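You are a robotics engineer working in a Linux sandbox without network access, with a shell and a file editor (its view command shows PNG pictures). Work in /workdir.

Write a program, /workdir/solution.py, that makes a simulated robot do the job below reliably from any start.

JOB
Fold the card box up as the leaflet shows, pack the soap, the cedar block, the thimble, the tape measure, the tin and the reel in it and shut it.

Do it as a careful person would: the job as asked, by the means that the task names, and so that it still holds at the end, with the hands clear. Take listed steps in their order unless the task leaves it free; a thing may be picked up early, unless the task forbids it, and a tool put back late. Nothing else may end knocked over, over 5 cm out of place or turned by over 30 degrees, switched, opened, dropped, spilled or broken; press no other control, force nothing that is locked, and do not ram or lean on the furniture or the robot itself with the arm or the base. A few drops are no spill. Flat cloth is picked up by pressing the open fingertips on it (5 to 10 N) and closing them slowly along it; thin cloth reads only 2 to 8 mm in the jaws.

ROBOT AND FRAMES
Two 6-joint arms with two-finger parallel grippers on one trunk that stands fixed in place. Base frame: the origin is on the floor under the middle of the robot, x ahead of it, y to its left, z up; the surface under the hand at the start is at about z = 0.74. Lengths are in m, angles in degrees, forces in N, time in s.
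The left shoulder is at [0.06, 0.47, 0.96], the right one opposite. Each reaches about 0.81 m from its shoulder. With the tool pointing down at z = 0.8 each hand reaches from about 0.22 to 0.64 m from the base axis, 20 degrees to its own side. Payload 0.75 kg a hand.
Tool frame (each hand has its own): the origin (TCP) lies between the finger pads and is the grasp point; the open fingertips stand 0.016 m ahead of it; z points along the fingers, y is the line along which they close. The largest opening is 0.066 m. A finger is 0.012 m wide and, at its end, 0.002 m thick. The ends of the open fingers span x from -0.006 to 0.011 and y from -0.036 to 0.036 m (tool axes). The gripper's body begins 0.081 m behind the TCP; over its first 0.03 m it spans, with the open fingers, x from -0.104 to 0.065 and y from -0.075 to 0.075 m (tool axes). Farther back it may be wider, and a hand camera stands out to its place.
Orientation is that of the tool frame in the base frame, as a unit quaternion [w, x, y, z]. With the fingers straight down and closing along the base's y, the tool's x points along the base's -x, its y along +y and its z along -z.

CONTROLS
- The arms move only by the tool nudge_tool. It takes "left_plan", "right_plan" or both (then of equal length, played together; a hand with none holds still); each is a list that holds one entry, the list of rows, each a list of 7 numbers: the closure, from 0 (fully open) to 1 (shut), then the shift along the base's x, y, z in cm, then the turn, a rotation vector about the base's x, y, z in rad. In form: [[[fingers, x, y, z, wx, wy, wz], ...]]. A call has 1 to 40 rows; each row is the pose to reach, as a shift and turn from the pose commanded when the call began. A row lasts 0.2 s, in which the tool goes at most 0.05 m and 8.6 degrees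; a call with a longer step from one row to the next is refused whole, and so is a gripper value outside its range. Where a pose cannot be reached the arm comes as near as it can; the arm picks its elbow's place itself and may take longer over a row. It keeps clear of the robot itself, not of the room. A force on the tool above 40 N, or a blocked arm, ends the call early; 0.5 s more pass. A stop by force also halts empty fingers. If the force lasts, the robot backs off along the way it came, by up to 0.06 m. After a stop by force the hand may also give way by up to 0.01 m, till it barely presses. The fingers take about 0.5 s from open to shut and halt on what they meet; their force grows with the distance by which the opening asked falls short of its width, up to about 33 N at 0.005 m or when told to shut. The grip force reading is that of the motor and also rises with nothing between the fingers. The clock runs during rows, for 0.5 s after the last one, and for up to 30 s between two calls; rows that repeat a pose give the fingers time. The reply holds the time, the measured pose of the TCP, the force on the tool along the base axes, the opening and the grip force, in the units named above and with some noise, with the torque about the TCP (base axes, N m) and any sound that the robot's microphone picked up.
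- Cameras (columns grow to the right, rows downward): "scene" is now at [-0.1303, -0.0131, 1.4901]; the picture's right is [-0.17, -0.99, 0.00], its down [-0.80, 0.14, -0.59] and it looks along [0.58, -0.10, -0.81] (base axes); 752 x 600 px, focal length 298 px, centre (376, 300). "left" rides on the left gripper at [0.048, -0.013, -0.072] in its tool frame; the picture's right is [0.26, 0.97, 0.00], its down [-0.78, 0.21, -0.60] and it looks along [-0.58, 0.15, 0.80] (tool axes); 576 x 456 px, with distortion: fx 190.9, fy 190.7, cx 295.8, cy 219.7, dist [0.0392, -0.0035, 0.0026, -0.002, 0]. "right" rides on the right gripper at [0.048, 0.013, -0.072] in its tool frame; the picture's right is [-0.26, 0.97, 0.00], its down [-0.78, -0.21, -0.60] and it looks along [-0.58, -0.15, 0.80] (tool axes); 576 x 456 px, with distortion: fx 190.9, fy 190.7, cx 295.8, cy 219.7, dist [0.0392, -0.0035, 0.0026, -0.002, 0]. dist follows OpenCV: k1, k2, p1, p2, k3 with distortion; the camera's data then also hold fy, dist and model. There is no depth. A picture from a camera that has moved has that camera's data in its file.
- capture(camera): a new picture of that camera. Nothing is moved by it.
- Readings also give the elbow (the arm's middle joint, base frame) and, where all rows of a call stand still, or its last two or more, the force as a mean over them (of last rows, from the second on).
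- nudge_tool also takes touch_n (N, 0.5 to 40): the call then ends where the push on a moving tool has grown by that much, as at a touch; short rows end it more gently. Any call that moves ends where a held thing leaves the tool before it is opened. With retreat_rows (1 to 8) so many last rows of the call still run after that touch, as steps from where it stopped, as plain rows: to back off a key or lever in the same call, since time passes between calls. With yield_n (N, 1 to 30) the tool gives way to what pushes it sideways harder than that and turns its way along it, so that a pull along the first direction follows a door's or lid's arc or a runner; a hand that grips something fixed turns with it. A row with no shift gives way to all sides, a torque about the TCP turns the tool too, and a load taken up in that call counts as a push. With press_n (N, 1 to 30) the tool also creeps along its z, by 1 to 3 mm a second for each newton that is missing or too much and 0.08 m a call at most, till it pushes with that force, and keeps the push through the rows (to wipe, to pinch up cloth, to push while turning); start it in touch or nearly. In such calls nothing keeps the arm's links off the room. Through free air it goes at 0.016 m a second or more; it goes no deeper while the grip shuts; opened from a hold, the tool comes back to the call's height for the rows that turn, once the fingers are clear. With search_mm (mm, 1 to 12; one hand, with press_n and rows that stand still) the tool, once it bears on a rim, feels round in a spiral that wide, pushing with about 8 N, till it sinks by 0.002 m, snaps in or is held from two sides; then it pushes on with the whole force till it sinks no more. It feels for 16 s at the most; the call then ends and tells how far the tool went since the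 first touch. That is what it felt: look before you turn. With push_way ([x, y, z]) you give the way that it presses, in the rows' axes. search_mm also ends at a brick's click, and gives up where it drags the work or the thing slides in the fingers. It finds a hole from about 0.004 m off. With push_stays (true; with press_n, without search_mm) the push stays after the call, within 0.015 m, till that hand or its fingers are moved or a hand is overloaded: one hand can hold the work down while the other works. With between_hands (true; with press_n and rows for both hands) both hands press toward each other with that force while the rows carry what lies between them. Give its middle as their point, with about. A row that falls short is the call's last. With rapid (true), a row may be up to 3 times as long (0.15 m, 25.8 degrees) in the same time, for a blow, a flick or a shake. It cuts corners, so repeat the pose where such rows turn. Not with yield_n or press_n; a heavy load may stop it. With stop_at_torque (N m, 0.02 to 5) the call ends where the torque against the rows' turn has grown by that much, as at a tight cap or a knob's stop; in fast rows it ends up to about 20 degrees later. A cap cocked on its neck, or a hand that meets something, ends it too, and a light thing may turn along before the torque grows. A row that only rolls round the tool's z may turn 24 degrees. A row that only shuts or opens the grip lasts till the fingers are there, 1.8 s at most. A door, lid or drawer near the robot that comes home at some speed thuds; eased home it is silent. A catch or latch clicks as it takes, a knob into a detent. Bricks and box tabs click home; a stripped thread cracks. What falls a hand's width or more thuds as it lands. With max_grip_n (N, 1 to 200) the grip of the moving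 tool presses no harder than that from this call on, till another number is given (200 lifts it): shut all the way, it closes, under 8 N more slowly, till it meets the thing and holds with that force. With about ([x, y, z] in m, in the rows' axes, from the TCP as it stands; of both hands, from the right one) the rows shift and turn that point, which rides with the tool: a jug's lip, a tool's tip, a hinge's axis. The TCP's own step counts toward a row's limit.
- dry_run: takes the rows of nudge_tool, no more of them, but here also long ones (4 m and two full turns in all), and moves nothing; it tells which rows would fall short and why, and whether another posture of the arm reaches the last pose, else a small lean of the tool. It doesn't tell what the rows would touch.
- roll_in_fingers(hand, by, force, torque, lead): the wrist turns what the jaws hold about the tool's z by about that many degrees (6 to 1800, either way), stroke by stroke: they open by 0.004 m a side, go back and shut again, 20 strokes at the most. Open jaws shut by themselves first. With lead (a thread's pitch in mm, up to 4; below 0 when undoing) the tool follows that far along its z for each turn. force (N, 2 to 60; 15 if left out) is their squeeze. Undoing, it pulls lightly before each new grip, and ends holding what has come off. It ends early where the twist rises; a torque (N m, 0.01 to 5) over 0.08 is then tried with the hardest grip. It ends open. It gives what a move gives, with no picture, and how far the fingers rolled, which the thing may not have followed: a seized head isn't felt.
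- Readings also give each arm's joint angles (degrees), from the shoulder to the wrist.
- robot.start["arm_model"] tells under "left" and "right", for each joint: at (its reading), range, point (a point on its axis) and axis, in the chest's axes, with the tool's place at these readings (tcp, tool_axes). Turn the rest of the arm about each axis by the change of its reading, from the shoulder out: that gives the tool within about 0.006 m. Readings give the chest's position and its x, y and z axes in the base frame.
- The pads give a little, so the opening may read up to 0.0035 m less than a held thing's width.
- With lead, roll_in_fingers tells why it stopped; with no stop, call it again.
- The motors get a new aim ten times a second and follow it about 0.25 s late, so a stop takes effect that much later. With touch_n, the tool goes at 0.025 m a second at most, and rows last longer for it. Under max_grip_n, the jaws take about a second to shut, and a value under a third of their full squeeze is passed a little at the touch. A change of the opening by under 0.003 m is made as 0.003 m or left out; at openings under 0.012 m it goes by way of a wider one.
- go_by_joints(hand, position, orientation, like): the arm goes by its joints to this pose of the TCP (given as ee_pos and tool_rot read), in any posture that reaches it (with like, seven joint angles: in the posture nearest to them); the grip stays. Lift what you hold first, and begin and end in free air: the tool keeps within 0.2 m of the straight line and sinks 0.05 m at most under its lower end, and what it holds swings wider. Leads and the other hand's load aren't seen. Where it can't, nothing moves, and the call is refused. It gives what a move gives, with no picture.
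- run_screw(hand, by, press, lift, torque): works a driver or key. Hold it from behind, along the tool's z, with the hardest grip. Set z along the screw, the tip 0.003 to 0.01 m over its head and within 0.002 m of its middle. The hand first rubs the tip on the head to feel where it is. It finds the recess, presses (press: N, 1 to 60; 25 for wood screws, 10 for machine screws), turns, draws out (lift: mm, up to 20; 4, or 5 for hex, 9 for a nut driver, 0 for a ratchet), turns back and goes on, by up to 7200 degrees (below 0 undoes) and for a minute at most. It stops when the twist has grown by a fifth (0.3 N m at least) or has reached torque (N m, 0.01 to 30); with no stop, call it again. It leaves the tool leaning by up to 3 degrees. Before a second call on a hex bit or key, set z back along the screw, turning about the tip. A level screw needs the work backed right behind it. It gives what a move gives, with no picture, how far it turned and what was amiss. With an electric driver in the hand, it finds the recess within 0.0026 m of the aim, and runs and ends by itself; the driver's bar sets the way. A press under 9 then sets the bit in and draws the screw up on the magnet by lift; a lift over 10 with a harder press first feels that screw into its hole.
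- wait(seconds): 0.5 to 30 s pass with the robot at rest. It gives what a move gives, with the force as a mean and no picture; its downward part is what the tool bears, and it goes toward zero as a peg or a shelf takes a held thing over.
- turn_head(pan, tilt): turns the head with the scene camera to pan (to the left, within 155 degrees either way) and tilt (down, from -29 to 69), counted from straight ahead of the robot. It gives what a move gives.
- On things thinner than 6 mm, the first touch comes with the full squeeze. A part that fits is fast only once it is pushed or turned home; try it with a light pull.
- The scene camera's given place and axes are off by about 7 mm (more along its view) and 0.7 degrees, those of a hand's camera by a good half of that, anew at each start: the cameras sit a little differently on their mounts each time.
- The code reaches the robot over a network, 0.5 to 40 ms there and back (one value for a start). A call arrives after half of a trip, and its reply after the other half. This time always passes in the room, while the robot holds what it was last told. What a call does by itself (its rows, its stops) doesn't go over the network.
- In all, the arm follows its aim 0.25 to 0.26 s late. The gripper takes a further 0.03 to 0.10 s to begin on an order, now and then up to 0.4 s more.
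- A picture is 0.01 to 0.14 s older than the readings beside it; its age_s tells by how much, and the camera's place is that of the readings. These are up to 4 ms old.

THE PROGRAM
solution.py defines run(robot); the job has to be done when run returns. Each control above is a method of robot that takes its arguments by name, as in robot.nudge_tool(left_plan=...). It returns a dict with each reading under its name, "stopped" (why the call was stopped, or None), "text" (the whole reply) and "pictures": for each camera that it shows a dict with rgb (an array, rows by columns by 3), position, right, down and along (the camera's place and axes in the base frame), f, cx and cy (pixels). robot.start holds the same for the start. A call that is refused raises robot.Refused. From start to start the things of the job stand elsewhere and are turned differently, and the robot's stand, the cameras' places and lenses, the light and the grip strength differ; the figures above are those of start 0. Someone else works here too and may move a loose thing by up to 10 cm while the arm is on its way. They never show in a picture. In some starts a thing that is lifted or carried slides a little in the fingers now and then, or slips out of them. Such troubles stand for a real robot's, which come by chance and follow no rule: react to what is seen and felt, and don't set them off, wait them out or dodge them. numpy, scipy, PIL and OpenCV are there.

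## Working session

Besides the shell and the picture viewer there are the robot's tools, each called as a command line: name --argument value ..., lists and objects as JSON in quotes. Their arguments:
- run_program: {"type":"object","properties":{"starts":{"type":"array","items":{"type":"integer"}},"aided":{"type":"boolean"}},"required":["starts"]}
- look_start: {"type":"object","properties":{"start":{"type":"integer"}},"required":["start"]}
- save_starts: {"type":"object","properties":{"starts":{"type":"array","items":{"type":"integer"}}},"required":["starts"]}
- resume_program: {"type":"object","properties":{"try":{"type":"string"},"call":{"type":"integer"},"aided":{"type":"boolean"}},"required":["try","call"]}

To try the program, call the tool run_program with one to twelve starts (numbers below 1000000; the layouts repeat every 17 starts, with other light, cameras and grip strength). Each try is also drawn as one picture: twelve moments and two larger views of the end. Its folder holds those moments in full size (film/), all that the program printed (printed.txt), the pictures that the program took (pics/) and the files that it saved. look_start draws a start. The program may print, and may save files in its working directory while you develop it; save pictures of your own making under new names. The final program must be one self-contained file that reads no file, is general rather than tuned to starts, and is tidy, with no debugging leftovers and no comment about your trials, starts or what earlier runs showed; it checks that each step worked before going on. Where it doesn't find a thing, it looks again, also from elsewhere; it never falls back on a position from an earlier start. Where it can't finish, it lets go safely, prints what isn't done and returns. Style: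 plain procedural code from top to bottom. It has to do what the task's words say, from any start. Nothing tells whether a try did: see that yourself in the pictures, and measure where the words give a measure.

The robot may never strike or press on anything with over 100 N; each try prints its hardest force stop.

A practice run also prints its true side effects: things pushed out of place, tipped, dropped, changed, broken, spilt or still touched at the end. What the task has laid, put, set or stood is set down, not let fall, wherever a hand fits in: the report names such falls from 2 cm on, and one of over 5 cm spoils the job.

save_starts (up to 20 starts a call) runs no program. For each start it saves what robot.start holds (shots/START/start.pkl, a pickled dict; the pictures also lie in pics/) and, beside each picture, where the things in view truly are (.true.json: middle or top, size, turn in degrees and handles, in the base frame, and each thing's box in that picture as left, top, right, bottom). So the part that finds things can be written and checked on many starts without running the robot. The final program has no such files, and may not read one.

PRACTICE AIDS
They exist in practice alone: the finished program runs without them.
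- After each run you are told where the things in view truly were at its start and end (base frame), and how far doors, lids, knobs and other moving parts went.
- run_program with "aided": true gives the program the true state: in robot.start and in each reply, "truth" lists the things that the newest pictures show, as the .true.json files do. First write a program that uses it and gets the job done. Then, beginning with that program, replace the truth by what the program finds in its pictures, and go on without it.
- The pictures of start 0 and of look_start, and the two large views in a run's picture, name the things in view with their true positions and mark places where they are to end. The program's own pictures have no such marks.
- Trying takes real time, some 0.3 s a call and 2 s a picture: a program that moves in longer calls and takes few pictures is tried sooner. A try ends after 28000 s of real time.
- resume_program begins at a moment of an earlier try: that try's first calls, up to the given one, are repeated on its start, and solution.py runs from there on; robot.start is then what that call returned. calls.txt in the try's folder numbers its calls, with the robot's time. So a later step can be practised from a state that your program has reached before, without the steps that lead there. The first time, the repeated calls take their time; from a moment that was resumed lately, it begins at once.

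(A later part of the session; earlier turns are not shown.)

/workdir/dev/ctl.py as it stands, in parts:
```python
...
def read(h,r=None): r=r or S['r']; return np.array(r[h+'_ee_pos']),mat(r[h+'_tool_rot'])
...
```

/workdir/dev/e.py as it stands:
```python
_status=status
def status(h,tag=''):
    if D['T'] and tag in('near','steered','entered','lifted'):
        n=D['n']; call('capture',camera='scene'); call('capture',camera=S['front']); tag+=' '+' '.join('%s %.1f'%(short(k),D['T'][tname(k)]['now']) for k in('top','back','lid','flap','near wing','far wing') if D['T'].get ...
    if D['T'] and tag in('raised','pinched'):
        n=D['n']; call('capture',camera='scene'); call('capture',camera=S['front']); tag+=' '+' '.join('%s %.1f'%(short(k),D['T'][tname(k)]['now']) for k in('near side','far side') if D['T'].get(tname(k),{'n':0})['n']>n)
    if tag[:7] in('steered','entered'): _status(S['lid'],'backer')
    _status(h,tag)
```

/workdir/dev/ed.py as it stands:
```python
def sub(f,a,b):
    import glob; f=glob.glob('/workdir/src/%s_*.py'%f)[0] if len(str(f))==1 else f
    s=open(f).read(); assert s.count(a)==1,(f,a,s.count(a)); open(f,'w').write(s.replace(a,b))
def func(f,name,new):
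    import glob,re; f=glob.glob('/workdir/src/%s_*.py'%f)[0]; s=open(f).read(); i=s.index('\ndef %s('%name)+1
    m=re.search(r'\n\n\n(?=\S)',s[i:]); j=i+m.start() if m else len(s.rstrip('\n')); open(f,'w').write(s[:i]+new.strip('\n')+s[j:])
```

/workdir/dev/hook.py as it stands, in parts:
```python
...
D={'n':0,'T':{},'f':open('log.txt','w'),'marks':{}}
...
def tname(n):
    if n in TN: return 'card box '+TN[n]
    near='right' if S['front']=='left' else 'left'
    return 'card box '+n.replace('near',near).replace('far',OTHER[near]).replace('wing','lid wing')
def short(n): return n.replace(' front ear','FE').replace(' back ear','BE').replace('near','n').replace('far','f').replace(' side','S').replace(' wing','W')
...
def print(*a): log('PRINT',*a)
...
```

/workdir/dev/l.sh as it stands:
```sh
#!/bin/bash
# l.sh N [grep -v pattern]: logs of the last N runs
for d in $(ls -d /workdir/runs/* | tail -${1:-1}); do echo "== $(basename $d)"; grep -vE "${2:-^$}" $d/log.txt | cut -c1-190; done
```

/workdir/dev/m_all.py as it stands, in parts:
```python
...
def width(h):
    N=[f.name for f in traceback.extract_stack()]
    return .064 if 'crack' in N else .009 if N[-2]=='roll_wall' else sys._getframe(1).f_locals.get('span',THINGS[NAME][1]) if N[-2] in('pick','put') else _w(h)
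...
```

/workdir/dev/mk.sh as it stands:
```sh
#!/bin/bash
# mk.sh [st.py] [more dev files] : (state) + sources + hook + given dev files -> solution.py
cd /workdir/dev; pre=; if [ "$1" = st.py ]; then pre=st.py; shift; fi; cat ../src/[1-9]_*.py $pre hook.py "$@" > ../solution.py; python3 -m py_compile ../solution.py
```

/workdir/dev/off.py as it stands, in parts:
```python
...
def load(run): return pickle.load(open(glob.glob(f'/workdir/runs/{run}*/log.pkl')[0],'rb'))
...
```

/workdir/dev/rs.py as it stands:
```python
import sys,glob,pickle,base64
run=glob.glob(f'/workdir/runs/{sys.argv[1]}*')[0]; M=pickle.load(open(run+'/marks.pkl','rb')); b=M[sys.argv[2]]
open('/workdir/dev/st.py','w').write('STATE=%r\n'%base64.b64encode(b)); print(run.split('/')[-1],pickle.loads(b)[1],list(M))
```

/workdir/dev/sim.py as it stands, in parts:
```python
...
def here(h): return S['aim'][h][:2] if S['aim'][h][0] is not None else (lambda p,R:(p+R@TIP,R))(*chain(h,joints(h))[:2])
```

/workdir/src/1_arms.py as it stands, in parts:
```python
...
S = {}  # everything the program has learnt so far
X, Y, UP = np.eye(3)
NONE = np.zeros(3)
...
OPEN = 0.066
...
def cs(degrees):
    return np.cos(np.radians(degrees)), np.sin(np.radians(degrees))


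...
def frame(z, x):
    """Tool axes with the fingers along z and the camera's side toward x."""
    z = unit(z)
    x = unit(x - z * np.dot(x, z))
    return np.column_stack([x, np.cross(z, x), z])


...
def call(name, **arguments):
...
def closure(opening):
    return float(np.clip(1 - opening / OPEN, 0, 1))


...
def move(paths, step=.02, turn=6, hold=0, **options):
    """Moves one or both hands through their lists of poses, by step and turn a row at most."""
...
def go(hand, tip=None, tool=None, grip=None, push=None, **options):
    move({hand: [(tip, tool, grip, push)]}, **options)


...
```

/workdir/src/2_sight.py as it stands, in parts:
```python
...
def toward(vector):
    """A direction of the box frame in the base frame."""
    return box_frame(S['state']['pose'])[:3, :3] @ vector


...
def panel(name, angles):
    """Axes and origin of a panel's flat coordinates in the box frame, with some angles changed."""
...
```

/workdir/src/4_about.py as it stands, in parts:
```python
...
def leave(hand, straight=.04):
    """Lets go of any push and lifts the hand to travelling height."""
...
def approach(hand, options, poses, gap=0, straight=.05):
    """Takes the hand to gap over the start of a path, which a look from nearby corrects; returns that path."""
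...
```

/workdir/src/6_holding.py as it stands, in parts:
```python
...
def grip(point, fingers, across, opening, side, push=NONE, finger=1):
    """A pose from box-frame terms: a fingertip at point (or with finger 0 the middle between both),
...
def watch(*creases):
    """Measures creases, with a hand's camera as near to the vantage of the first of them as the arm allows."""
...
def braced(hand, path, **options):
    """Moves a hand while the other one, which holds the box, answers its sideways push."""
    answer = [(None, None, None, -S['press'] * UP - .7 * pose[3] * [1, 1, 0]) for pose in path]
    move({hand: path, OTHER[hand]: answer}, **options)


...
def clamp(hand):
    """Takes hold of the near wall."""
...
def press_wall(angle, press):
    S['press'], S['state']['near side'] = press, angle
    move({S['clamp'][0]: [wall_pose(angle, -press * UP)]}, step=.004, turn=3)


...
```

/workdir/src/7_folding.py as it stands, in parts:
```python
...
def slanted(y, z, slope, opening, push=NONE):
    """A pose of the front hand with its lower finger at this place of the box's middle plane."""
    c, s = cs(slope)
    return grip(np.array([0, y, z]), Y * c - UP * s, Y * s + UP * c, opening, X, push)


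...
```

View /workdir/runs/090_start1/film.png

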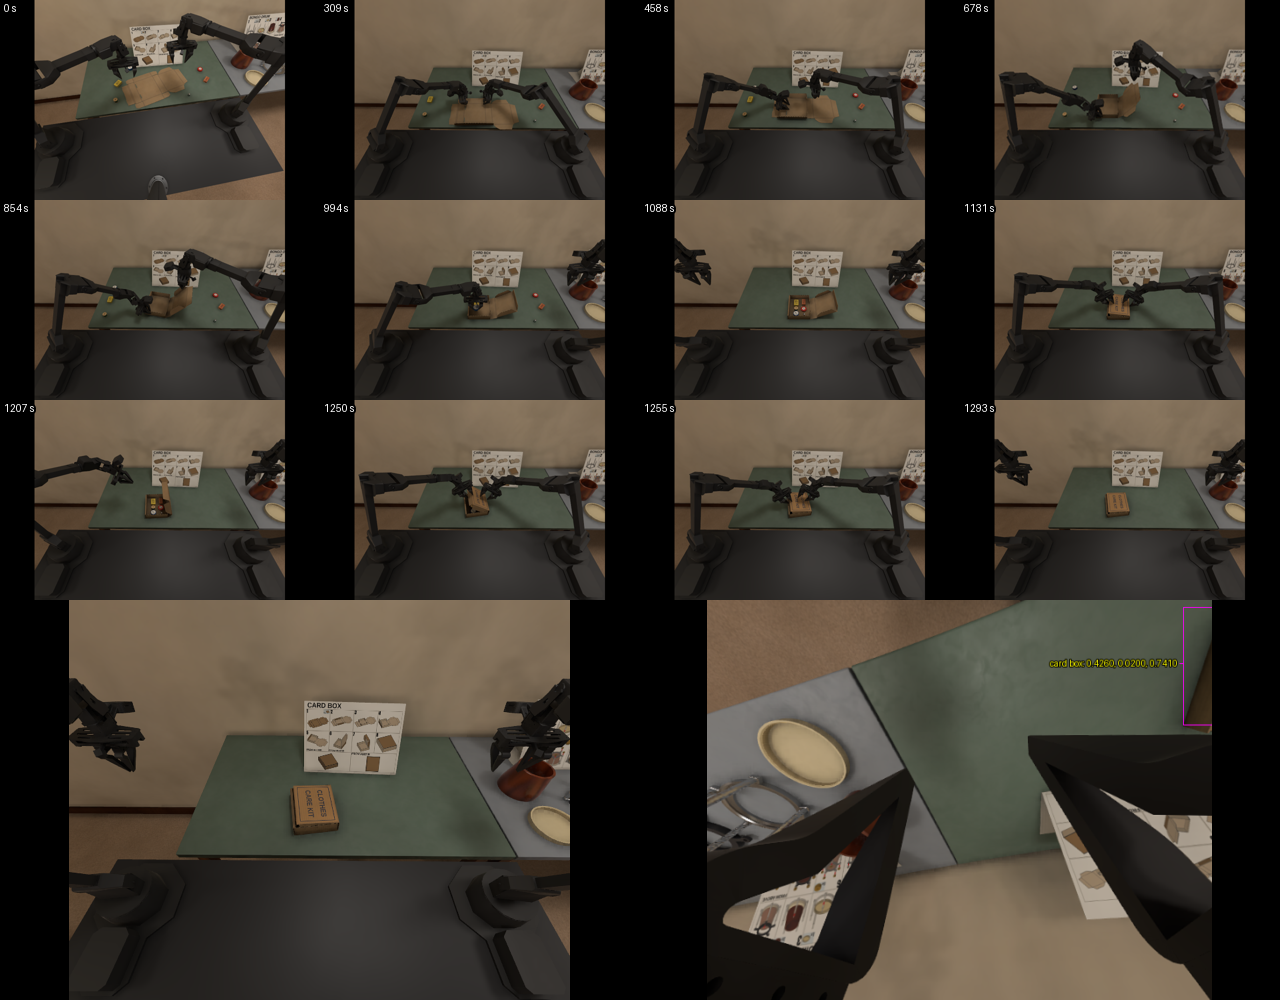

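```bash
cd /workdir; grep -vE "locate|   ! *$" runs/090_start13/log.txt | cut -c1-150 | grep -vE " look [lr]+ [01]\.[0-9]+ [-0-9. ]+ err -?[0-9]+ -?[0-9]+ -?[0-9.]+ \| $" | awk '$1>300' | grep -v chose; cat dev/raw.py; ls runs/090_start1/dv | awk '$1>"0680"' | tr '\n' ' '
```

```text
307 444s look r 0.98 0.408 0.023 -0.4 err 9 -3 -0.4 | fS 75(73) fBE 88?
307 444s MARK fold_ear far back ear
328 482s look l 0.97 0.407 0.023 -0.1 err 8 -4 -0.1 | nS 71(70) nFE 85(86)
328 482s MARK fold_ear near front ear
345 514s look l 0.96 0.408 0.022 -0.1 err 9 -6 -0.1 | fS 75(73) fFE 87(88)
345 514s MARK fold_ear far front ear
385 563s    front gripped l tip [   3.7 -133.6   10. ] err [3.7 6.4 3. ] F [-2.  3.  3.] w 0.0031 f 18.0
394 586s look l 0.91 0.420 0.016 -1.3 err 9 -5 -0.3 | front 52(51) top 0(8) inner 9(1)
394 586s MARK fold_front
399 591s look l 0.94 0.420 0.017 -1.3 err 9 -4 -0.3 | top 0(8) inner 9(1)
404 607s    tilt -13 l tip [ -0.8 -71.3  34.6] err [-0.  -1.3  1.5] F [-1.  0. -0.] w 0.0137 f 19.4
405 609s    tilt 3 l tip [ -2.2 -69.4  38.5] err [-1.3  1.8  3.9] F [ 3. -3.  3.] w 0.0203 f 2.1
406 610s    tilt 3 l tip [ -3.7 -67.9  35.3] err [-1.5  1.5  8.3] F [ 5. -6.  8.] w 0.0211 f 4.4
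408 614s    tilt -13 l tip [ -4.9 -71.1  36.7] err [ 0.4 -1.5  1.6] F [-1.  0. -1.] w 0.0129 f 20.4
409 617s    tilt 3 l tip [ -6.4 -70.1  40.7] err [-1.5  1.   4. ] F [ 3. -2.  4.] w 0.0191 f 6.8
410 618s    ! stopped in row 1 (left hand): the held thing left the tool; the commanded pose is now the measured one
412 621s    tilt 3 l tip [-10.1 -67.1  35.6] err [-3.7  3.   8.6] F [ 2. -3.  6.] w 0.0191 f 2.1
414 625s    tilt -13 l tip [-10.6 -69.5  37.4] err [-0.6 -1.5  1.9] F [-1. -0.  2.] w 0.0129 f 20.7
415 627s    tilt 3 l tip [-12.9 -68.5  42. ] err [-2.3  0.9  4.6] F [ 1. -1.  4.] w 0.0191 f 0.5
416 629s    tilt 3 l tip [-14.4 -65.4  36.4] err [-1.5  3.1  9.4] F [ 4. -4.  7.] w 0.0195 f 2.9
418 633s    tilt -13 l tip [-15.5 -68.3  37.9] err [ 0.1 -1.6  1.5] F [-0.  0.  0.] w 0.0125 f 23.0
419 635s    tilt 3 l tip [-16.4 -67.9  41.4] err [-0.9  0.4  3.5] F [ 3. -3.  1.] w 0.0172 f 4.9
420 636s    tilt 3 l tip [-18.1 -66.4  38.5] err [-1.7  1.5 11.5] F [ 5. -7. 10.] w 0.0172 f 5.2
422 640s    tilt -13 l tip [-19.2 -68.   40.1] err [ 0.3 -1.8  1.3] F [-0. -0. -0.] w 0.0117 f 25.8
423 642s    tilt 7 l tip [-20.5 -68.4  38.9] err [-1.3 -0.4 -1.1] F [ 3. -6. 22.] w 0.014 f 29.3
424 644s    squeeze 18 l tip [-20.4 -68.5  38.9] err [-1.2 -0.5 -1.1] F [ 0. -2. 23.] w 0.014 f 18.9
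425 645s    squeeze 12 l tip [-20.4 -68.5  38.9] err [-1.2 -0.5 -1.2] F [-0. -1. 23.] w 0.0144 f 12.5
426 646s    squeeze 8 l tip [-20.4 -68.4  38.6] err [-1.2 -0.4 -1.5] F [ 0. -1. 22.] w 0.0148 f 10.0
427 648s    tilt 3 l tip [-16.6 -67.6  35.8] err [ 3.8  0.8 -2.8] F [-1.  2.  1.] w 0.0218 f 3.0
428 650s    tilt 3 l tip [-17.4 -66.   33.3] err [-0.8  1.6  6.3] F [-0.  1.  6.] w 0.0215 f 2.5
430 654s    tilt -13 l tip [-17.8 -68.6  34.5] err [ 0.4 -0.9  1.9] F [-1.  1.  1.] w 0.0137 f 23.1
431 656s    tilt 3 l tip [-19.3 -67.3  38.8] err [-1.5  1.3  4.2] F [ 3. -3.  3.] w 0.0203 f 2.7
432 657s    tilt 3 l tip [-20.5 -64.8  36.2] err [-1.2  2.4  9.2] F [ 5. -6.  8.] w 0.0207 f 3.3
439 665s look l 0.86 0.427 0.012 -2.7 err 9 -4 -0.7 | front 55(52) top 37(56) inner 53(36)
444 670s look l 0.93 0.430 0.011 -2.7 err 7 -1 0.3 | top 37(56) inner 53(36)
454 694s look l 0.85 0.431 0.011 -3.2 err 9 -4 -0.2 | front 54(52) top 37(51) inner 66(56)
459 698s look l 0.93 0.433 0.009 -3.3 err 7 -2 -0.3 | top 37(51) inner 66(56)
470 727s look l 0.87 0.436 0.005 -4.4 err 8 -5 -0.4 | front 53(52) inner 59(60)
488 758s look l 0.86 0.438 -0.001 -5.0 err 8 -5 -0.0 | front 52(52) inner 58(62)
495 769s    ! stopped in row 17 (left hand): the held thing left the tool; the commanded pose is now the measured one
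500 780s    tilt -13 l tip [  1.6 -73.1  25.8] err [0.5 1.1 1.2] F [-4.  4. -1.] w 0.0113 f 28.6
501 783s    tilt 7 l tip [  2.2 -76.5  24.1] err [ 0.5 -3.4 -1.8] F [ 6. -7. 16.] w 0.009 f 26.5
502 784s    squeeze 18 l tip [  2.2 -76.6  24. ] err [ 0.6 -3.5 -1.8] F [ 4. -6. 15.] w 0.0094 f 19.0
503 785s    squeeze 12 l tip [  2.3 -76.6  23.9] err [ 0.7 -3.5 -1.9] F [ 1. -3. 14.] w 0.0094 f 12.6
504 786s    squeeze 8 l tip [  2.3 -76.7  21. ] err [ 0.7 -3.6 -4.8] F [ 1. -4. 11.] w 0.0097 f 7.7
505 788s    tilt 3 l tip [  5.8 -74.3  17.4] err [ 3.5  2.3 -3.6] F [-4.  5. -1.] w 0.0156 f 2.2
506 789s    tilt 3 l tip [  8.  -75.7  20.3] err [ 2.2 -1.4 -6.7] F [-4.  3. -4.] w 0.016 f 1.7
508 793s    tilt -13 l tip [  8.  -76.   20.9] err [0.8 1.6 0. ] F [-4.  5. -1.] w 0.0121 f 29.0
509 795s    tilt 7 l tip [  8.  -79.2  18.8] err [ 0.  -3.2 -2.1] F [ 5. -6. 14.] w 0.009 f 28.9
510 796s    squeeze 18 l tip [  7.9 -79.2  18.8] err [-0.  -3.2 -2.1] F [ 5. -7. 15.] w 0.0094 f 18.0
511 798s    squeeze 12 l tip [  8.  -79.2  18.5] err [ 0.  -3.2 -2.4] F [ 4. -6. 14.] w 0.0094 f 12.9
512 799s    squeeze 8 l tip [  8.  -79.3  15.5] err [ 0.  -3.3 -5.4] F [ 0. -4.  9.] w 0.0097 f 7.7
513 801s    tilt 3 l tip [ 12.  -76.7  12.4] err [ 4.1  2.5 -3.1] F [-1.  2. -3.] w 0.0152 f 1.8
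514 802s    tilt 3 l tip [ 14.5 -78.   20.4] err [ 2.5 -1.3 -6.6] F [-4.  4. -5.] w 0.0152 f 2.2
516 806s    tilt -13 l tip [ 15.3 -78.5  21.7] err [1.2 1.  0.2] F [-5.  4.  0.] w 0.0117 f 29.5
517 809s    tilt 7 l tip [ 15.3 -81.7  19.7] err [ 0.1 -3.2 -2. ] F [ 4. -5. 17.] w 0.009 f 29.1
518 810s    squeeze 18 l tip [ 15.4 -81.8  19.6] err [ 0.1 -3.3 -2.1] F [ 2. -4. 18.] w 0.0094 f 18.3
519 811s    squeeze 12 l tip [ 15.4 -81.8  19.4] err [ 0.1 -3.3 -2.3] F [ 1. -4. 14.] w 0.0094 f 11.9
520 812s    squeeze 8 l tip [ 15.4 -81.7  15.8] err [ 0.1 -3.2 -5.9] F [-1. -1. 10.] w 0.0097 f 8.2
521 814s    tilt 3 l tip [ 18.  -78.4  14.4] err [ 2.6  3.3 -1.4] F [-3.  4. -2.] w 0.0164 f 1.0
522 816s    tilt 3 l tip [ 19.4 -79.9  22.1] err [ 1.4 -1.5 -4.9] F [-0.  0. -3.] w 0.0144 f 2.1
524 820s    tilt -13 l tip [ 18.4 -78.7  22.7] err [ 0.7  1.9 -0.4] F [-3.  5. -0.] w 0.0117 f 28.7
525 822s    tilt 7 l tip [ 18.1 -82.   21.2] err [-0.4 -3.3 -1.5] F [ 5. -7. 22.] w 0.009 f 28.7
526 823s    squeeze 18 l tip [ 18.1 -82.1  21.1] err [-0.4 -3.4 -1.6] F [ 4. -6. 22.] w 0.009 f 18.7
527 824s    squeeze 12 l tip [ 18.1 -82.1  13.7] err [-0.3 -3.4 -9. ] F [ 0. -1. 12.] w 0.0097 f 10.0
528 825s    squeeze 8 l tip [ 18.1 -82.2  13.2] err [-0.3 -3.5 -9.5] F [-1. -1. 12.] w 0.0094 f 9.1
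529 828s    tilt 3 l tip [ 22.7 -78.8  10.1] err [ 4.5  3.4 -3. ] F [-2.  3. -2.] w 0.0148 f 1.8
530 829s    tilt 3 l tip [ 25.2 -79.8  20.9] err [ 2.5 -1.1 -6.1] F [-4.  3. -4.] w 0.0148 f 2.0
532 833s    tilt -13 l tip [ 24.2 -79.3  21.9] err [-0.2  2.1  0. ] F [-4.  5.  1.] w 0.0121 f 28.7
533 836s    tilt 7 l tip [ 24.3 -82.6  20.5] err [ 0.1 -3.2 -1.4] F [ 5. -7. 23.] w 0.009 f 29.6
534 837s    squeeze 18 l tip [ 24.4 -82.8  19.6] err [ 0.2 -3.5 -2.4] F [ 3. -4. 22.] w 0.0094 f 18.1
535 838s    squeeze 12 l tip [ 25.5 -82.8   9.5] err [  1.2  -3.5 -12.4] F [-3. -0. 11.] w 0.0097 f 10.0
536 839s    squeeze 8 l tip [ 25.5 -82.8   9. ] err [  1.3  -3.5 -12.9] F [-2.  0. 13.] w 0.0097 f 9.9
537 841s    tilt 3 l tip [ 28.6 -80.    6.4] err [ 3.   2.8 -2.6] F [-3.  5. -2.] w 0.0164 f 1.4
538 844s    tilt 3 l tip [ 32.4 -79.1  26.5] err [ 3.8  0.9 -0.5] F [-1.  0. -0.] w 0.016 f 2.7
540 848s    tilt -13 l tip [ 30.2 -78.5  26.8] err [-0.4  1.8  0. ] F [-4.  5.  0.] w 0.0113 f 28.9
541 850s    tilt 7 l tip [ 31.  -82.1  25.3] err [ 0.8 -3.6 -1.5] F [ 6. -8. 26.] w 0.009 f 29.2
542 852s    squeeze 18 l tip [ 31.  -82.4  18.3] err [ 0.7 -3.9 -8.6] F [-1. -2. 20.] w 0.0094 f 16.5
543 853s    squeeze 12 l tip [ 32.6 -82.3  10.3] err [  2.4  -3.8 -16.6] F [-4.  2. 12.] w 0.0097 f 11.8
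544 854s    squeeze 8 l tip [ 33.2 -82.6   8.8] err [  3.   -4.  -18.1] F [-4.  2. 12.] w 0.0097 f 8.9
545 857s    tilt 3 l tip [ 37.1 -78.4   5.2] err [ 4.   4.2 -3.5] F [-2.  4. -3.] w 0.0172 f 1.1
546 858s    tilt 3 l tip [ 38.5 -78.6  22.2] err [ 1.3 -0.3 -4.8] F [-2.  1. -4.] w 0.0148 f 2.3
553 866s look l 0.87 0.432 -0.003 -4.4 err 8 -5 -0.4 | front 52(52) inner 65(72)
558 872s look l 0.92 0.430 -0.003 -4.0 err 8 -4 0.0 | inner 65(72) fS 75(81)
568 896s look l 0.86 0.429 -0.007 -4.9 err 7 -5 0.1 | front 51(52) top 37(28) inner 61(72)
568 896s Traceback (most recent call last):
  File "solution.py", line 1848, in achieve
    try: _achieve(step,*a,**k)
         ~~~~~~~~^^^^^^^^^^^^^
  File "solution.py", line 1757, in achieve
    raise RuntimeError(name)
RuntimeError: roll wall
568 896s PRINT Not done: "roll wall" and the steps after it.  Packed: nothing.
# raw.py COLS SCALE run:n,n : raw logged pictures
import sys,glob,pickle,cv2,numpy as np
ims=[]; s=float(sys.argv[2])
for a in sys.argv[3:]:
    run,n=a.split(':'); d=sorted(glob.glob(f'/workdir/runs/{run}*'))[0]
    for k in n.split(','):
        e=pickle.load(open(f'{d}/dv/{int(k):04d}.pkl','rb')); im=e['pic']['rgb'][:,:,::-1].copy()
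        if e['cam']=='scene': im=cv2.resize(im[190:418,232:520],(576,456),interpolation=cv2.INTER_CUBIC)
        im=cv2.resize(im,(int(576*s),int(456*s)),interpolation=cv2.INTER_AREA)
        cv2.putText(im,'%d %s'%(e['n'],e['cam']),(5,20),0,.6,(255,255,0),2); ims.append(im)
c=int(sys.argv[1])
while len(ims)%c: ims.append(0*ims[0])
cv2.imwrite('/workdir/dev/v.png',np.vstack([np.hstack(ims[i:i+c]) for i in range(0,len(ims),c)]))
0683.pkl 0684.pkl 0685.pkl 0688.pkl 0689.pkl 0691.pkl 0692.pkl 0694.pkl 0695.pkl 0702.pkl 0703.pkl 0708.pkl 0709.pkl 0712.pkl 0715.pkl 0716.pkl 0721.pkl 0722.pkl 0737.pkl 0738.pkl 0740.pkl 0743.pkl 0744.pkl 0749.pkl 0750.pkl 0758.pkl 0759.pkl 0760.pkl 0764.pkl 0765.pkl 0767.pkl 0768.pkl 0770.pkl 0771.pkl 0778.pkl 0779.pkl 0784.pkl 0785.pkl 
```

```bash
cd /workdir; ls runs/090_start13/dv | awk '$1>"0390"' | tr -d '.pkl' | tr '\n' ' '; python3 dev/raw.py 3 .75 090_start13:394,399,439,444,454,470,488,553,568; python3 - <<'EOF'
import pickle,glob
for f in sorted(glob.glob('/workdir/runs/090_start13/dv/*.pkl')):
    d=pickle.load(open(f,'rb'))
    if d['n']>390 and d['cam']!='scene': print(d['n'],' '.join('%s %.0f'%(t['name'][9:].replace('right ','r').replace('left ','l').replace('front ear','FE').replace(' wall',''),t['now']) for t in sorted(d['truth'],key=lambda t:t['name']) if 'now' in t and any(k in t['name'] for k in('front','top','inner','side'))))
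EOF
```

```text
0393 0394 0398 0399 0438 0439 0443 0444 0453 0454 0458 0459 0469 0470 0474 0475 0487 0488 0492 0493 0552 0553 0557 0558 0567 0568 394 front 51 inner 1 lFE 88 rFE 88 rside 91 wall top 8
399 front 51 inner 1 lFE 88 rFE 88 rside 92 wall top 8
439 front 52 inner 36 lFE 86 rFE 88 rside 91 wall top 56
444 front 52 inner 36 lFE 86 rFE 88 rside 92 wall top 56
454 front 52 inner 56 lFE 86 rFE 88 rside 91 wall top 51
459 front 52 inner 56 lFE 86 rFE 88 rside 92 wall top 51
470 front 52 inner 60 lFE 88 rFE 88 rside 91 wall top 38
475 front 52 inner 60 lFE 88 rFE 88 rside 91 wall top 38
488 front 52 inner 62 lFE 87 rFE 88 rside 91 wall top 35
493 front 52 inner 62 lFE 87 rFE 88 rside 92 wall top 35
553 front 52 inner 72 lFE 86 rFE 88 rside 92 wall top 35
558 front 52 inner 72 lFE 86 rFE 88 rside 91 wall top 35
568 front 52 inner 72 lFE 88 rFE 88 rside 91 wall top 28
```

View /workdir/dev/v.png

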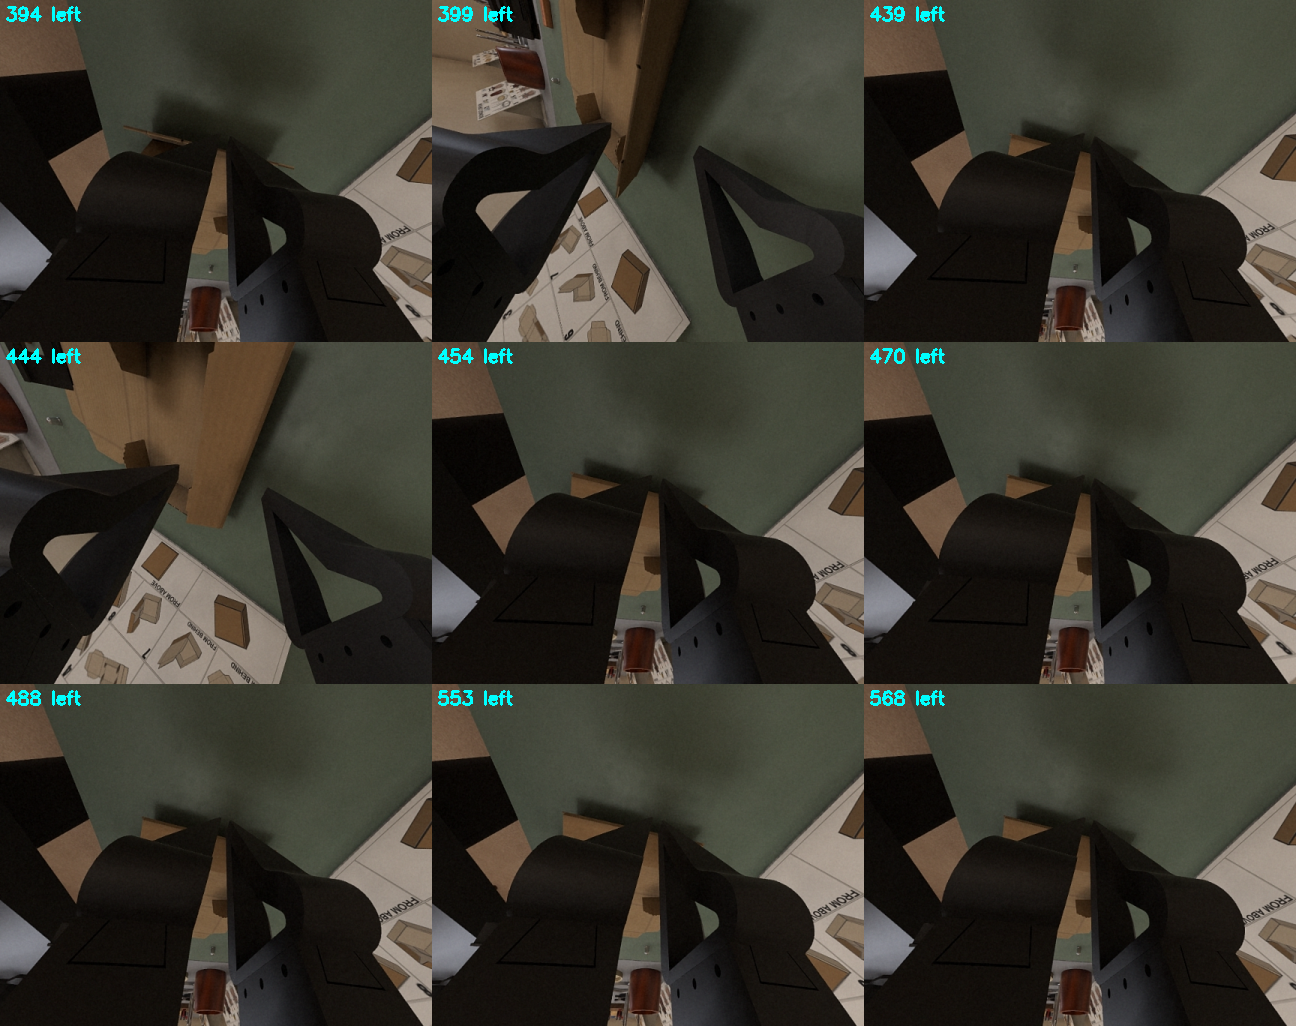

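```bash
cd /workdir; sed -n 1,50p src/2_sight.py; grep -hE "tilt -?[0-9]+ [lr]|squeeze [0-9]|click" runs/074_start0/log.txt runs/081_start9/log.txt | cut -c1-150 | head -50
```

```text
# ---------------------------------------------------------------- the box's shape

CARD = .003
# panel: its parent, a point of its crease, the way in which it leaves the crease when flat
CREASES = {'front': ('floor', (0, -.0815), (0, -1)), 'top': ('front', (0, -.1295), (0, -1)),
           'inner': ('top', (0, -.1365), (0, -1)), 'back': ('floor', (0, .0815), (0, 1)),
           'lid': ('back', (0, .1297), (0, 1)), 'flap': ('lid', (0, .2828), (0, 1))}
SHAPES = {name: [(-a, y0), (a, y0), (b, y1), (-b, y1)] for name, (a, y0, b, y1) in {
    'floor': (.0965, -.0815, .0965, .0815), 'front': (.0965, -.0815, .0965, -.1295),
    'top': (.0965, -.1295, .0935, -.1365), 'inner': (.0935, -.1365, .090, -.1845),
    'back': (.0965, .0815, .0965, .1297), 'lid': (.0917, .1297, .0917, .2828),
    'flap': (.086, .2828, .075, .322)}.items()}
ENDS = {'near': 1, 'far': -1}
for end, sign in ENDS.items():
    for part, parent, point, way, corners in (
            ('side', 'floor', (.0965, 0), (sign, 0), [(.0965, -.0785), (.145, -.0785), (.145, .0785), (.0965, .0785)]),
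            ('front ear', end + ' side', (.12, -.0785), (0, -1),
             [(.0995, -.0785), (.0995, -.1365), (.130, -.1365), (.1415, -.120), (.143, -.0785)]),
            ('back ear', end + ' side', (.12, .0785), (0, 1),
             [(.0995, .0785), (.0995, .1325), (.131, .1325), (.142, .116), (.143, .0785)]),
            ('wing', 'lid', (.0917, .2), (sign, 0),
             [(.0917, .133), (.118, .153), (.1317, .178), (.1317, .258), (.0917, .275)])):
        CREASES[f'{end} {part}'] = parent, (sign * point[0], point[1]), way
        SHAPES[f'{end} {part}'] = [(sign * x, y) for x, y in corners]
CORNERS = np.array([[(x, y, CARD / 2, 1) for x, y in (shape + shape[-1:])[:5]] for shape in SHAPES.values()])
SPACING = .006


def rim_points():
    """Points along all panel edges: panel number, flat place and outward direction."""
    found = []
    for number, corners in enumerate(CORNERS):
        for a, b in zip(corners, np.roll(corners, -1, 0)):
            count = int(np.linalg.norm(b - a) / SPACING)
            for t in (np.arange(count) + .5) / max(count, 1):
                out = unit([a[1] - b[1], b[0] - a[0], 0, 0])
                found.append((number, a + t * (b - a), out * np.sign(out @ (a - corners.mean(0)))))
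    return [np.array(column) for column in zip(*found)]


def crease_twist(point, way):
    twist = np.zeros((4, 4))
    twist[2, :2], twist[:2, 2] = way, np.negative(way)
    twist[:3, 3] = -twist[:3, :3] @ [*point, CARD / 2]
    return twist


RIM_PANEL, RIM_POINT, RIM_OUT = rim_points()
TWISTS = {name: crease_twist(point, way) for name, (_, point, way) in CREASES.items()}

447 700s    ! heard: click, click
479 763s    tilt -13 l tip [  0.3 -73.8  27.3] err [ 0.1 -2.5  1.6] F [-1.  2.  2.] w 0.0114 f 30.0
480 766s    ! heard: click, click
480 766s    tilt 7 l tip [  0.2 -76.2  25.1] err [-0.1 -2.4 -2.2] F [ 1. -5. 11.] w 0.0092 f 29.8
```

```bash
cd /workdir
python3 - <<'EOF'
exec(open('dev/ed.py').read())
func(7,'roll_wall','''
def roll_wall():
    """Folds the inner wall over the ears with the upper finger while the lower one backs the front wall."""
    hand, upright, rolled = S['front'], S['state']['front'], S['state']['top'] + S['state']['inner']

    def poses(lean):
        def pose(front, turn, push, gap=0):
            top = min(turn, np.interp(turn, [95, 180], [90, 72]))
            axes, origin = panel('inner', {'front': front, 'top': top, 'inner': turn - top})
            point = axes @ [0, -.1365 - .037, -gap] + origin
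            c, s = cs(np.interp(turn, [25, 90, 155], [lean, 60, 90]))
            opening, push = .06, axes[:, 2] * push
            if front == 90 and turn > 92:
                opening, push = max(.004, (point[1] + .083) / s), 4 * Y + (push[2] + 5 * axes[2, 1]) * UP
            return grip(point, Y * c - UP * s, -Y * s - UP * c, opening, X, push)

        if rolled < 60:
            rising = [pose(upright, rolled, 0, .018)] + [pose(a, rolled, 2) for a in np.linspace(upright, 89, 5)]
        else:
            rising = [slanted(-.135, .04, lean, OPEN), slanted(-.105, .034, lean, OPEN, 2 * Y), slanted(-.083, .032, 55, OPEN, 5 * Y)]
        return rising + [pose(90, a, 6.5) for a in np.linspace(rolled if rolled < 60 else 93, 160, 28)]

    clamp(S['lid'])
    press_wall(92, 10)
    path = approach(hand, (40, 46), poses, 0, .04)
    S['state'].update(front=52, top=45, inner=50)
    braced(hand, path[:-28], step=.006, max_grip_n=25)
    status(hand, 'roll up')
    braced(hand, path[-28:-12], step=.006, max_grip_n=25)
    status(hand, 'roll half')
    braced(hand, path[-12:], step=.006, max_grip_n=25)
    status(hand, 'roll end')
    latched = {**dict.fromkeys(('front', 'near side', 'far side', 'near front ear', 'far front ear'), 89.5), 'top': 80, 'inner': 99}
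    if seat_tabs():
        S['state'].update(latched)
    go(hand, grip=.3, push=NONE, hold=3)
    leave(hand, .07)
    watch('front', 'inner')
    if S['state']['front'] > 80:
        S['state'].update(latched)
''')
func(7,'seat_tabs','''
def seat_tabs():
    """The jaws sit astride front and inner wall.  Tilted back they lift the tabs over the floor,
    tilted forward and loosened they draw them down into their slots."""
    hand, S['clicks'] = S['front'], 0

    def tilt(angle, press):
        c, s = cs(angle)
        go(hand, here(hand)[0], frame(toward(-UP * c - Y * s), toward(X)), 1., -press * UP, turn=3, hold=3, max_grip_n=200)
        status(hand, 'tilt %d' % angle)

    for angle, press in ((7, 15), (10, 18), (13, 22), (16, 26)):
        tilt(0, 4)
        if not .006 < width(hand) < .032:
            break
        tilt(-13, 0)
        if width(hand) < .0125:
            tilt(angle, press)
            for squeeze in (18, 12, 8):
                if not S['clicks']:
                    go(hand, hold=2, max_grip_n=squeeze)
                    status(hand, 'squeeze %d' % squeeze)
        if S['clicks']:
            return True
        go(hand, grip=closure(.02), push=NONE)
        move({hand: [slanted(-.083, .017, 90, .028, 2 * Y - 8 * UP)]}, step=.003, turn=3, hold=2)
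        status(hand, 'roll anew')
    return False
''')
EOF
cat >> dev/e.py <<'EOF'
_status2=status
def status(h,tag=''):
    if D['T'] and tag[:4] in('roll','tilt') and globals().get('SEAT'):
        n=D['n']; call('capture',camera='scene'); call('capture',camera=S['front']); tag+=' '+' '.join('%s %.0f'%(short(k),D['T'][tname(k)]['now']) for k in('front','top','inner','near front ear','far front ear') if D['T'].get(tname(k),{'n':0})['n']>n)
    _status2(h,tag)
EOF
cat > dev/stop.py <<'EOF'
STOP='roll_wall'; SEAT=1
_roll=roll_wall
def roll_wall():
    D['k']=D.get('k',0)+1
    if D['k']>2: raise SystemExit
    return _roll()
EOF
python3 dev/rs.py 090_start13 fold_front; dev/mk.sh st.py e.py stop.py; python3 dev/m_all.py 6 | grep -E '^[0-9]|roll' | grep -v ' ok '
```

```text
090_start13 394 ['calibrate', 'clear_table', 'fold_side near', 'fold_side far', 'fold_ear near back ear', 'fold_ear far back ear', 'fold_ear near front ear', 'fold_ear far front ear', 'fold_front']
roll_wall roll {40: 17}
```

resume_program --try "090_start13" --call 394 --aided true

```text
start 13: the program ran to its end; ended at 709 s after 139 calls; force stops 0; side effects: care box right side is still touched; picture: runs/091_start13/film.png
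truly, at the start (base frame, m): card box middle [0.447, 0.075, 0.741], turned 166.0 degrees; soap middle [0.505, 0.413, 0.75], turned 101.0 degrees; card box inside top [0.446, 0.073, 0.743], turned 166.0 degrees; cedar block middle [0.357, -0.328, 0.749], turned -131.0 degrees; thimble middle [0.526, -0.262, 0.751], turned -92.0 degrees; tape measure middle [0.698, -0.305, 0.748], turned 48.0 degrees; tin middle [0.289, 0.393, 0.749], turned 140.0 degrees; reel middle [0.643, 0.093, 0.752], turned 53.0 degrees; card box lid middle [0.397, -0.125, 0.741], turned to 0.0 degrees (shut 90.0, open 0.0); card box lid flap middle [0.374, -0.219, 0.741], turned to 0.0 degrees (shut 90.0, open 0.0); card box right lid wing middle [0.289, -0.102, 0.741], turned to 0.0 degrees (shut 90.0, open 0.0); card box right front ear middle [0.356, 0.208, 0.741], turned to -0.0 degrees (shut 90.0, open 0.0); card box left lid wing middle [0.503, -0.155, 0.741], turned to 0.0 degrees (shut 90.0, open 0.0); card box back wall middle [0.421, -0.028, 0.741], turned to -0.0 degrees (shut 90.0, open 0.0); card box wall top middle [0.479, 0.204, 0.741], turned to -0.0 degrees (shut 90.0, open 0.0); card box front wall middle [0.472, 0.177, 0.741], turned to -0.0 degrees (shut 90.0, open 0.0)
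truly, at the end (base frame, m): card box middle [0.42, 0.014, 0.741], turned 177.0 degrees; soap middle [0.505, 0.413, 0.75], turned 101.0 degrees; card box inside top [0.419, 0.012, 0.743], turned 177.0 degrees; cedar block middle [0.356, -0.398, 0.749], turned 180.0 degrees; thimble middle [0.521, -0.4, 0.751], turned -92.0 degrees; tape measure middle [0.698, -0.305, 0.748], turned 48.0 degrees; tin middle [0.289, 0.393, 0.749], turned 140.0 degrees; reel middle [0.606, 0.411, 0.752], turned 52.0 degrees; card box right side middle [0.324, 0.019, 0.766], turned to 90.9 degrees (shut 90.0, open 0.0); card box right back ear middle [0.346, -0.062, 0.765], turned to 86.4 degrees (shut 90.0, open 0.0); card box right front ear middle [0.357, 0.096, 0.765], turned to 88.1 degrees (shut 90.0, open 0.0); card box inner wall middle [0.424, 0.106, 0.799], turned to 65.0 degrees (shut 90.0, open 0.0); card box wall top middle [0.425, 0.125, 0.783], turned to 29.6 degrees (shut 90.0, open 0.0); card box back wall middle [0.414, -0.092, 0.741], turned to 0.0 degrees (shut 90.0, open 0.0); card box front wall middle [0.425, 0.11, 0.761], turned to 52.1 degrees (shut 90.0, open 0.0); card box left back ear middle [0.489, -0.07, 0.769], turned to 87.0 degrees (shut 90.0, open 0.0)
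truly, parts that move: card box lid turns from 90 (shut) to 0 (open) degrees: 0 at the start, 0 to 0 on the way, 0 at the end; card box lid flap turns from 90 (shut) to 0 (open) degrees: 0 at the start, 0 to 0 on the way, 0 at the end; card box right lid wing turns from 90 (shut) to 0 (open) degrees: 0 at the start, 0 to 0.9 on the way, 0.9 at the end; card box right front ear turns from 90 (shut) to 0 (open) degrees: -0 at the start, -0 to 144.3 on the way, 88.1 at the end; card box left lid wing turns from 90 (shut) to 0 (open) degrees: 0 at the start, 0 to 0 on the way, 0 at the end; card box back wall turns from 90 (shut) to 0 (open) degrees: -0 at the start, -1.1 to 1.1 on the way, 0 at the end; card box wall top turns from 90 (shut) to 0 (open) degrees: -0 at the start, -0 to 68.6 on the way, 29.6 at the end; card box front wall turns from 90 (shut) to 0 (open) degrees: -0 at the start, -0 to 90.6 on the way, 52.1 at the end
```

```bash
cd /workdir; dev/l.sh 1 'locate|chose'
```

```text
== 091_start13
399 591s look l 0.93 0.420 0.017 -1.3 err 9 -4 -0.3 | top 0(8) inner 9(1)
404 596s    roll up front 89 top 10 inner 3 nFE 90 fFE 89 l tip [  1.6 -95.3  71.9] err [1.6 1.9 1.6] F [ 2. -2.  1.] w 0.0601 f 0.0
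407 601s    roll half front 90 top 68 inner 26 l tip [  2.3 -58.9  38. ] err [2.3 1.3 1.2] F [ 3. -6.  7.] w 0.0523 f 0.8
408 605s    ! stopped in row 12 (left hand): the held thing left the tool; the commanded pose is now the measured one
412 606s    roll end front 89 top 61 inner 92 l tip [ -1.9 -68.   23.7] err [-1.9  3.8  6.8] F [-1. -2.  6.] w 0.0234 f 4.1
415 608s    tilt 0 front 90 top 69 inner 111 l tip [ -2.9 -72.7  23. ] err [-1.  -4.7 -0.7] F [ 2. -5.  3.] w 0.0086 f 28.4
418 610s    tilt -13 front 90 top 55 inner 120 l tip [ -2.1 -72.7  24. ] err [0.8 0.  1. ] F [-3.  3. -0.] w 0.0117 f 29.0
421 613s    tilt 7 front 90 top 61 inner 118 l tip [ -1.5 -76.4  22.3] err [ 0.6 -3.7 -1.8] F [ 5. -7. 15.] w 0.009 f 28.9
422 614s    squeeze 18 l tip [ -1.5 -76.3  22.2] err [ 0.5 -3.7 -1.8] F [ 4. -6. 14.] w 0.0094 f 18.5
423 615s    squeeze 12 l tip [ -1.4 -76.3  22.2] err [ 0.6 -3.7 -1.8] F [ 2. -5. 15.] w 0.0094 f 12.2
424 616s    squeeze 8 l tip [ -1.7 -76.2  21.1] err [ 0.4 -3.6 -2.9] F [ 2. -4. 12.] w 0.0097 f 9.7
428 619s    roll anew front 88 top 54 inner 101 l tip [  5.2 -67.1  11.7] err [ 5.2  1.9 -5.3] F [-3.  2.  1.] w 0.0281 f 1.4
431 621s    tilt 0 front 90 top 61 inner 119 l tip [  3.1 -74.1  10.2] err [-2.  -6.9 -1.5] F [-2. -1.  6.] w 0.0082 f 29.2
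434 623s    tilt -13 front 90 top 56 inner 118 l tip [  4.  -73.7  10. ] err [ 0.8  0.4 -0.2] F [-4.  5.  0.] w 0.0133 f 29.1
438 626s    roll anew front 88 top 53 inner 102 l tip [  4.2 -67.9  11.4] err [ 4.2  1.1 -5.6] F [ 1. -3.  1.] w 0.0281 f 1.0
441 628s    tilt 0 front 90 top 60 inner 119 l tip [  1.8 -74.3   9.5] err [-2.3 -6.4 -1.8] F [ 0. -2. 12.] w 0.0082 f 23.3
444 630s    tilt -13 front 90 top 57 inner 118 l tip [  2.5 -73.4   9.3] err [ 0.6  0.9 -0.3] F [-3.  5. -0.] w 0.0133 f 28.7
448 634s    roll anew front 88 top 52 inner 102 l tip [  3.6 -67.6  11.1] err [ 3.6  1.4 -5.9] F [ 0. -1.  3.] w 0.0281 f 4.0
451 635s    tilt 0 front 90 top 60 inner 119 l tip [  1.8 -74.2   9. ] err [-1.8 -6.6 -2.1] F [-0. -4.  8.] w 0.0082 f 25.5
454 638s    tilt -13 front 90 top 57 inner 118 l tip [  2.4 -72.9   8.6] err [ 0.6  1.2 -0.4] F [-4.  5.  0.] w 0.0133 f 29.0
458 641s    roll anew front 88 top 53 inner 101 l tip [  4.1 -67.3  11.6] err [ 4.1  1.7 -5.4] F [ 1. -3.  1.] w 0.0285 f 1.6
464 648s look l 0.85 0.424 0.012 -2.2 err 7 -6 -0.2 | front 51(52) top 45(30) inner 45(63)
469 654s look l 0.93 0.424 0.014 -2.0 err 7 -4 -0.0 | top 45(30) inner 45(63)
473 658s    roll up front 90 top 30 inner 63 l tip [ -1.3 -53.5  55. ] err [-1.3  2.4  4.1] F [ 3. -6.  2.] w 0.0659 f 1.1
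474 663s    ! stopped in row 18 (left hand): the held thing left the tool; the commanded pose is now the measured one
478 664s    roll half front 88 top 41 inner 90 l tip [  2.  -60.6  25.1] err [2.  3.6 1.3] F [ 3. -6.  1.] w 0.0382 f 2.1
481 668s    roll end front 89 top 49 inner 112 l tip [  1.9 -66.8  21.3] err [1.9 5.1 4.4] F [ 1. -6.  1.] w 0.0218 f 7.7
484 669s    tilt 0 front 90 top 59 inner 120 l tip [  0.3 -71.2  21. ] err [-1.6 -4.5 -0.3] F [ 2. -5.  0.] w 0.0086 f 15.9
487 671s    tilt -13 front 90 top 55 inner 120 l tip [  0.6 -71.5  20.8] err [ 0.3 -0.3 -0.2] F [-3.  2. -0.] w 0.0117 f 29.1
490 674s    tilt 7 front 90 top 61 inner 118 l tip [  0.6 -75.2  19.3] err [ 0.1 -3.6 -1.5] F [ 4. -7. 15.] w 0.009 f 29.2
491 675s    squeeze 18 l tip [  0.6 -75.2  19.3] err [ 0.1 -3.7 -1.5] F [ 4. -7. 14.] w 0.0094 f 18.1
492 676s    squeeze 12 l tip [  0.6 -75.2  19.3] err [ 0.1 -3.7 -1.5] F [ 2. -5. 14.] w 0.0094 f 11.8
493 678s    squeeze 8 l tip [  0.7 -75.1  18.1] err [ 0.1 -3.6 -2.7] F [ 1. -4. 13.] w 0.0097 f 9.3
497 681s    roll anew front 88 top 54 inner 101 l tip [  6.3 -66.1  10.7] err [ 6.3  2.9 -6.3] F [-2.  2.  0.] w 0.0293 f 1.0
500 682s    tilt 0 front 90 top 59 inner 120 l tip [  4.5 -72.7   9.6] err [-1.8 -6.7 -1.2] F [-0. -2.  6.] w 0.0082 f 26.1
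503 685s    tilt -13 front 90 top 56 inner 118 l tip [  5.3 -71.9   9.6] err [0.8 0.8 0.1] F [-3.  3.  0.] w 0.0133 f 27.3
507 688s    roll anew front 88 top 52 inner 104 l tip [  5.3 -66.8  10.4] err [ 5.3  2.2 -6.6] F [ 2. -4.  1.] w 0.0261 f 2.3
510 690s    tilt 0 front 90 top 60 inner 120 l tip [  4.4 -73.5   6.3] err [-0.8 -6.7 -4.1] F [-0. -1.  5.] w 0.0082 f 29.2
513 692s    tilt -13 front 90 top 57 inner 118 l tip [  5.2 -72.9   5.8] err [ 0.7  0.6 -0.5] F [-5.  5. -2.] w 0.0129 f 28.5
517 695s    roll anew front 88 top 54 inner 103 l tip [  5.7 -67.2  11. ] err [ 5.7  1.8 -6. ] F [ 2. -2. -1.] w 0.0269 f 1.5
520 697s    tilt 0 front 90 top 60 inner 119 l tip [  3.9 -73.5   8.8] err [-1.8 -6.3 -2.2] F [-0. -2.  9.] w 0.0082 f 25.7
523 699s    tilt -13 front 90 top 57 inner 118 l tip [  4.8 -72.6   8.9] err [0.9 1.  0.1] F [-3.  5. -0.] w 0.0133 f 29.0
527 703s    roll anew front 89 top 54 inner 112 l tip [  5.  -68.6  10. ] err [ 5.   0.4 -7. ] F [ 1. -3.  2.] w 0.0195 f 3.6
533 709s look l 0.86 0.427 0.009 -3.2 err 7 -5 -0.2 | front 51(52) top 45(30) inner 49(65)
```

```bash
cd /workdir
python3 - <<'EOF'
exec(open('dev/ed.py').read())
func(7,'roll_wall','''
def roll_wall():
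    """Folds the inner wall over the ears with the upper finger while the lower one backs the front wall.
    A first push close to the top strip bends that strip; only then will the tabs reach down into their slots."""
    hand, upright, rolled = S['front'], S['state']['front'], S['state']['top'] + S['state']['inner']

    def poses(lean):
        def pose(front, turn, radius, push, gap=0):
            top = min(.85 * turn, 90)
            axes, origin = panel('inner', {'front': front, 'top': top, 'inner': turn - top})
            point = axes @ [0, -.1365 - radius, -gap] + origin
            c, s = cs(np.interp(turn, [25, 90, 155], [lean, 60, 90]))
            opening, push = .032, axes[:, 2] * push
            if turn > 75:
                opening, push = (point[1] + .083) / s, 4 * Y + (push[2] + 5 * axes[2, 1]) * UP
            return grip(point, Y * c - UP * s, -Y * s - UP * c, opening, X, push)

        if rolled < 60:
            rising = [pose(upright, rolled, .018, 0, .018)] + [pose(a, rolled, .018, 2) for a in np.linspace(upright, 89, 5)]
        else:
            rising = [slanted(-.135, .04, lean, OPEN), slanted(-.105, .034, lean, OPEN, 2 * Y), slanted(-.083, .032, 55, OPEN, 5 * Y)]
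        return (rising + [pose(90, a, .018, 9) for a in np.linspace(rolled, max(114, rolled + 40), 18)]
                + [pose(90, 85, .024, 2), pose(90, 80, .038, 1)] + [pose(90, a, .038, 6) for a in np.linspace(85, 158, 16)])

    clamp(S['lid'])
    press_wall(92, 10)
    path = approach(hand, (40, 46), poses, 0, .04)
    S['state'].update(front=52, top=45, inner=50)
    braced(hand, path[:-18], step=.006, max_grip_n=25)
    status(hand, 'roll prebent')
    call('wait', seconds=5)
    braced(hand, path[-18:-16], step=.006, max_grip_n=25)
    status(hand, 'roll back')
    braced(hand, path[-16:], step=.006, max_grip_n=25)
    status(hand, 'roll end')
    latched = {**dict.fromkeys(('front', 'near side', 'far side', 'near front ear', 'far front ear'), 89.5), 'top': 80, 'inner': 99}
    if seat_tabs():
        S['state'].update(latched)
    go(hand, grip=.3, push=NONE, hold=3)
    leave(hand, .07)
    watch('front', 'inner')
    if S['state']['front'] > 80:
        S['state'].update(latched)
''')
func(7,'seat_tabs','''
def seat_tabs():
    """The jaws sit astride front and inner wall.  Tilted back they lift the tabs over the floor,
    tilted forward and loosened they draw them down into their slots."""
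    hand, S['clicks'] = S['front'], 0

    def tilt(angle, press):
        c, s = cs(angle)
        if not S['clicks']:
            go(hand, here(hand)[0], frame(toward(-UP * c - Y * s), toward(X)), 1., -press * UP, turn=3, hold=3, max_grip_n=200)
            status(hand, 'tilt %d' % angle)

    for angle, press in ((7, 15), (10, 20), (13, 25)):
        tilt(0, 3)
        if not .006 < width(hand) < .034:
            break
        if width(hand) > .0105:
            tilt(-13, 0)
        tilt(angle, press)
        for squeeze in (18, 12, 8):
            if not S['clicks'] and width(hand) < .0125:
                go(hand, hold=2, max_grip_n=squeeze)
                status(hand, 'squeeze %d' % squeeze)
        if S['clicks']:
            return True
        go(hand, grip=closure(width(hand) + .006), push=NONE)
        move({hand: [slanted(-.083, .02, 90, width(hand) + .006, 2 * Y - 6 * UP)]}, step=.003, turn=3, hold=2)
        status(hand, 'roll anew')
    return False
''')
EOF
dev/mk.sh st.py e.py stop.py; python3 dev/m_all.py 6 | grep -E '^[0-9]|roll' | grep -v ' ok '
```

```text
roll_wall roll {40: 17}
```

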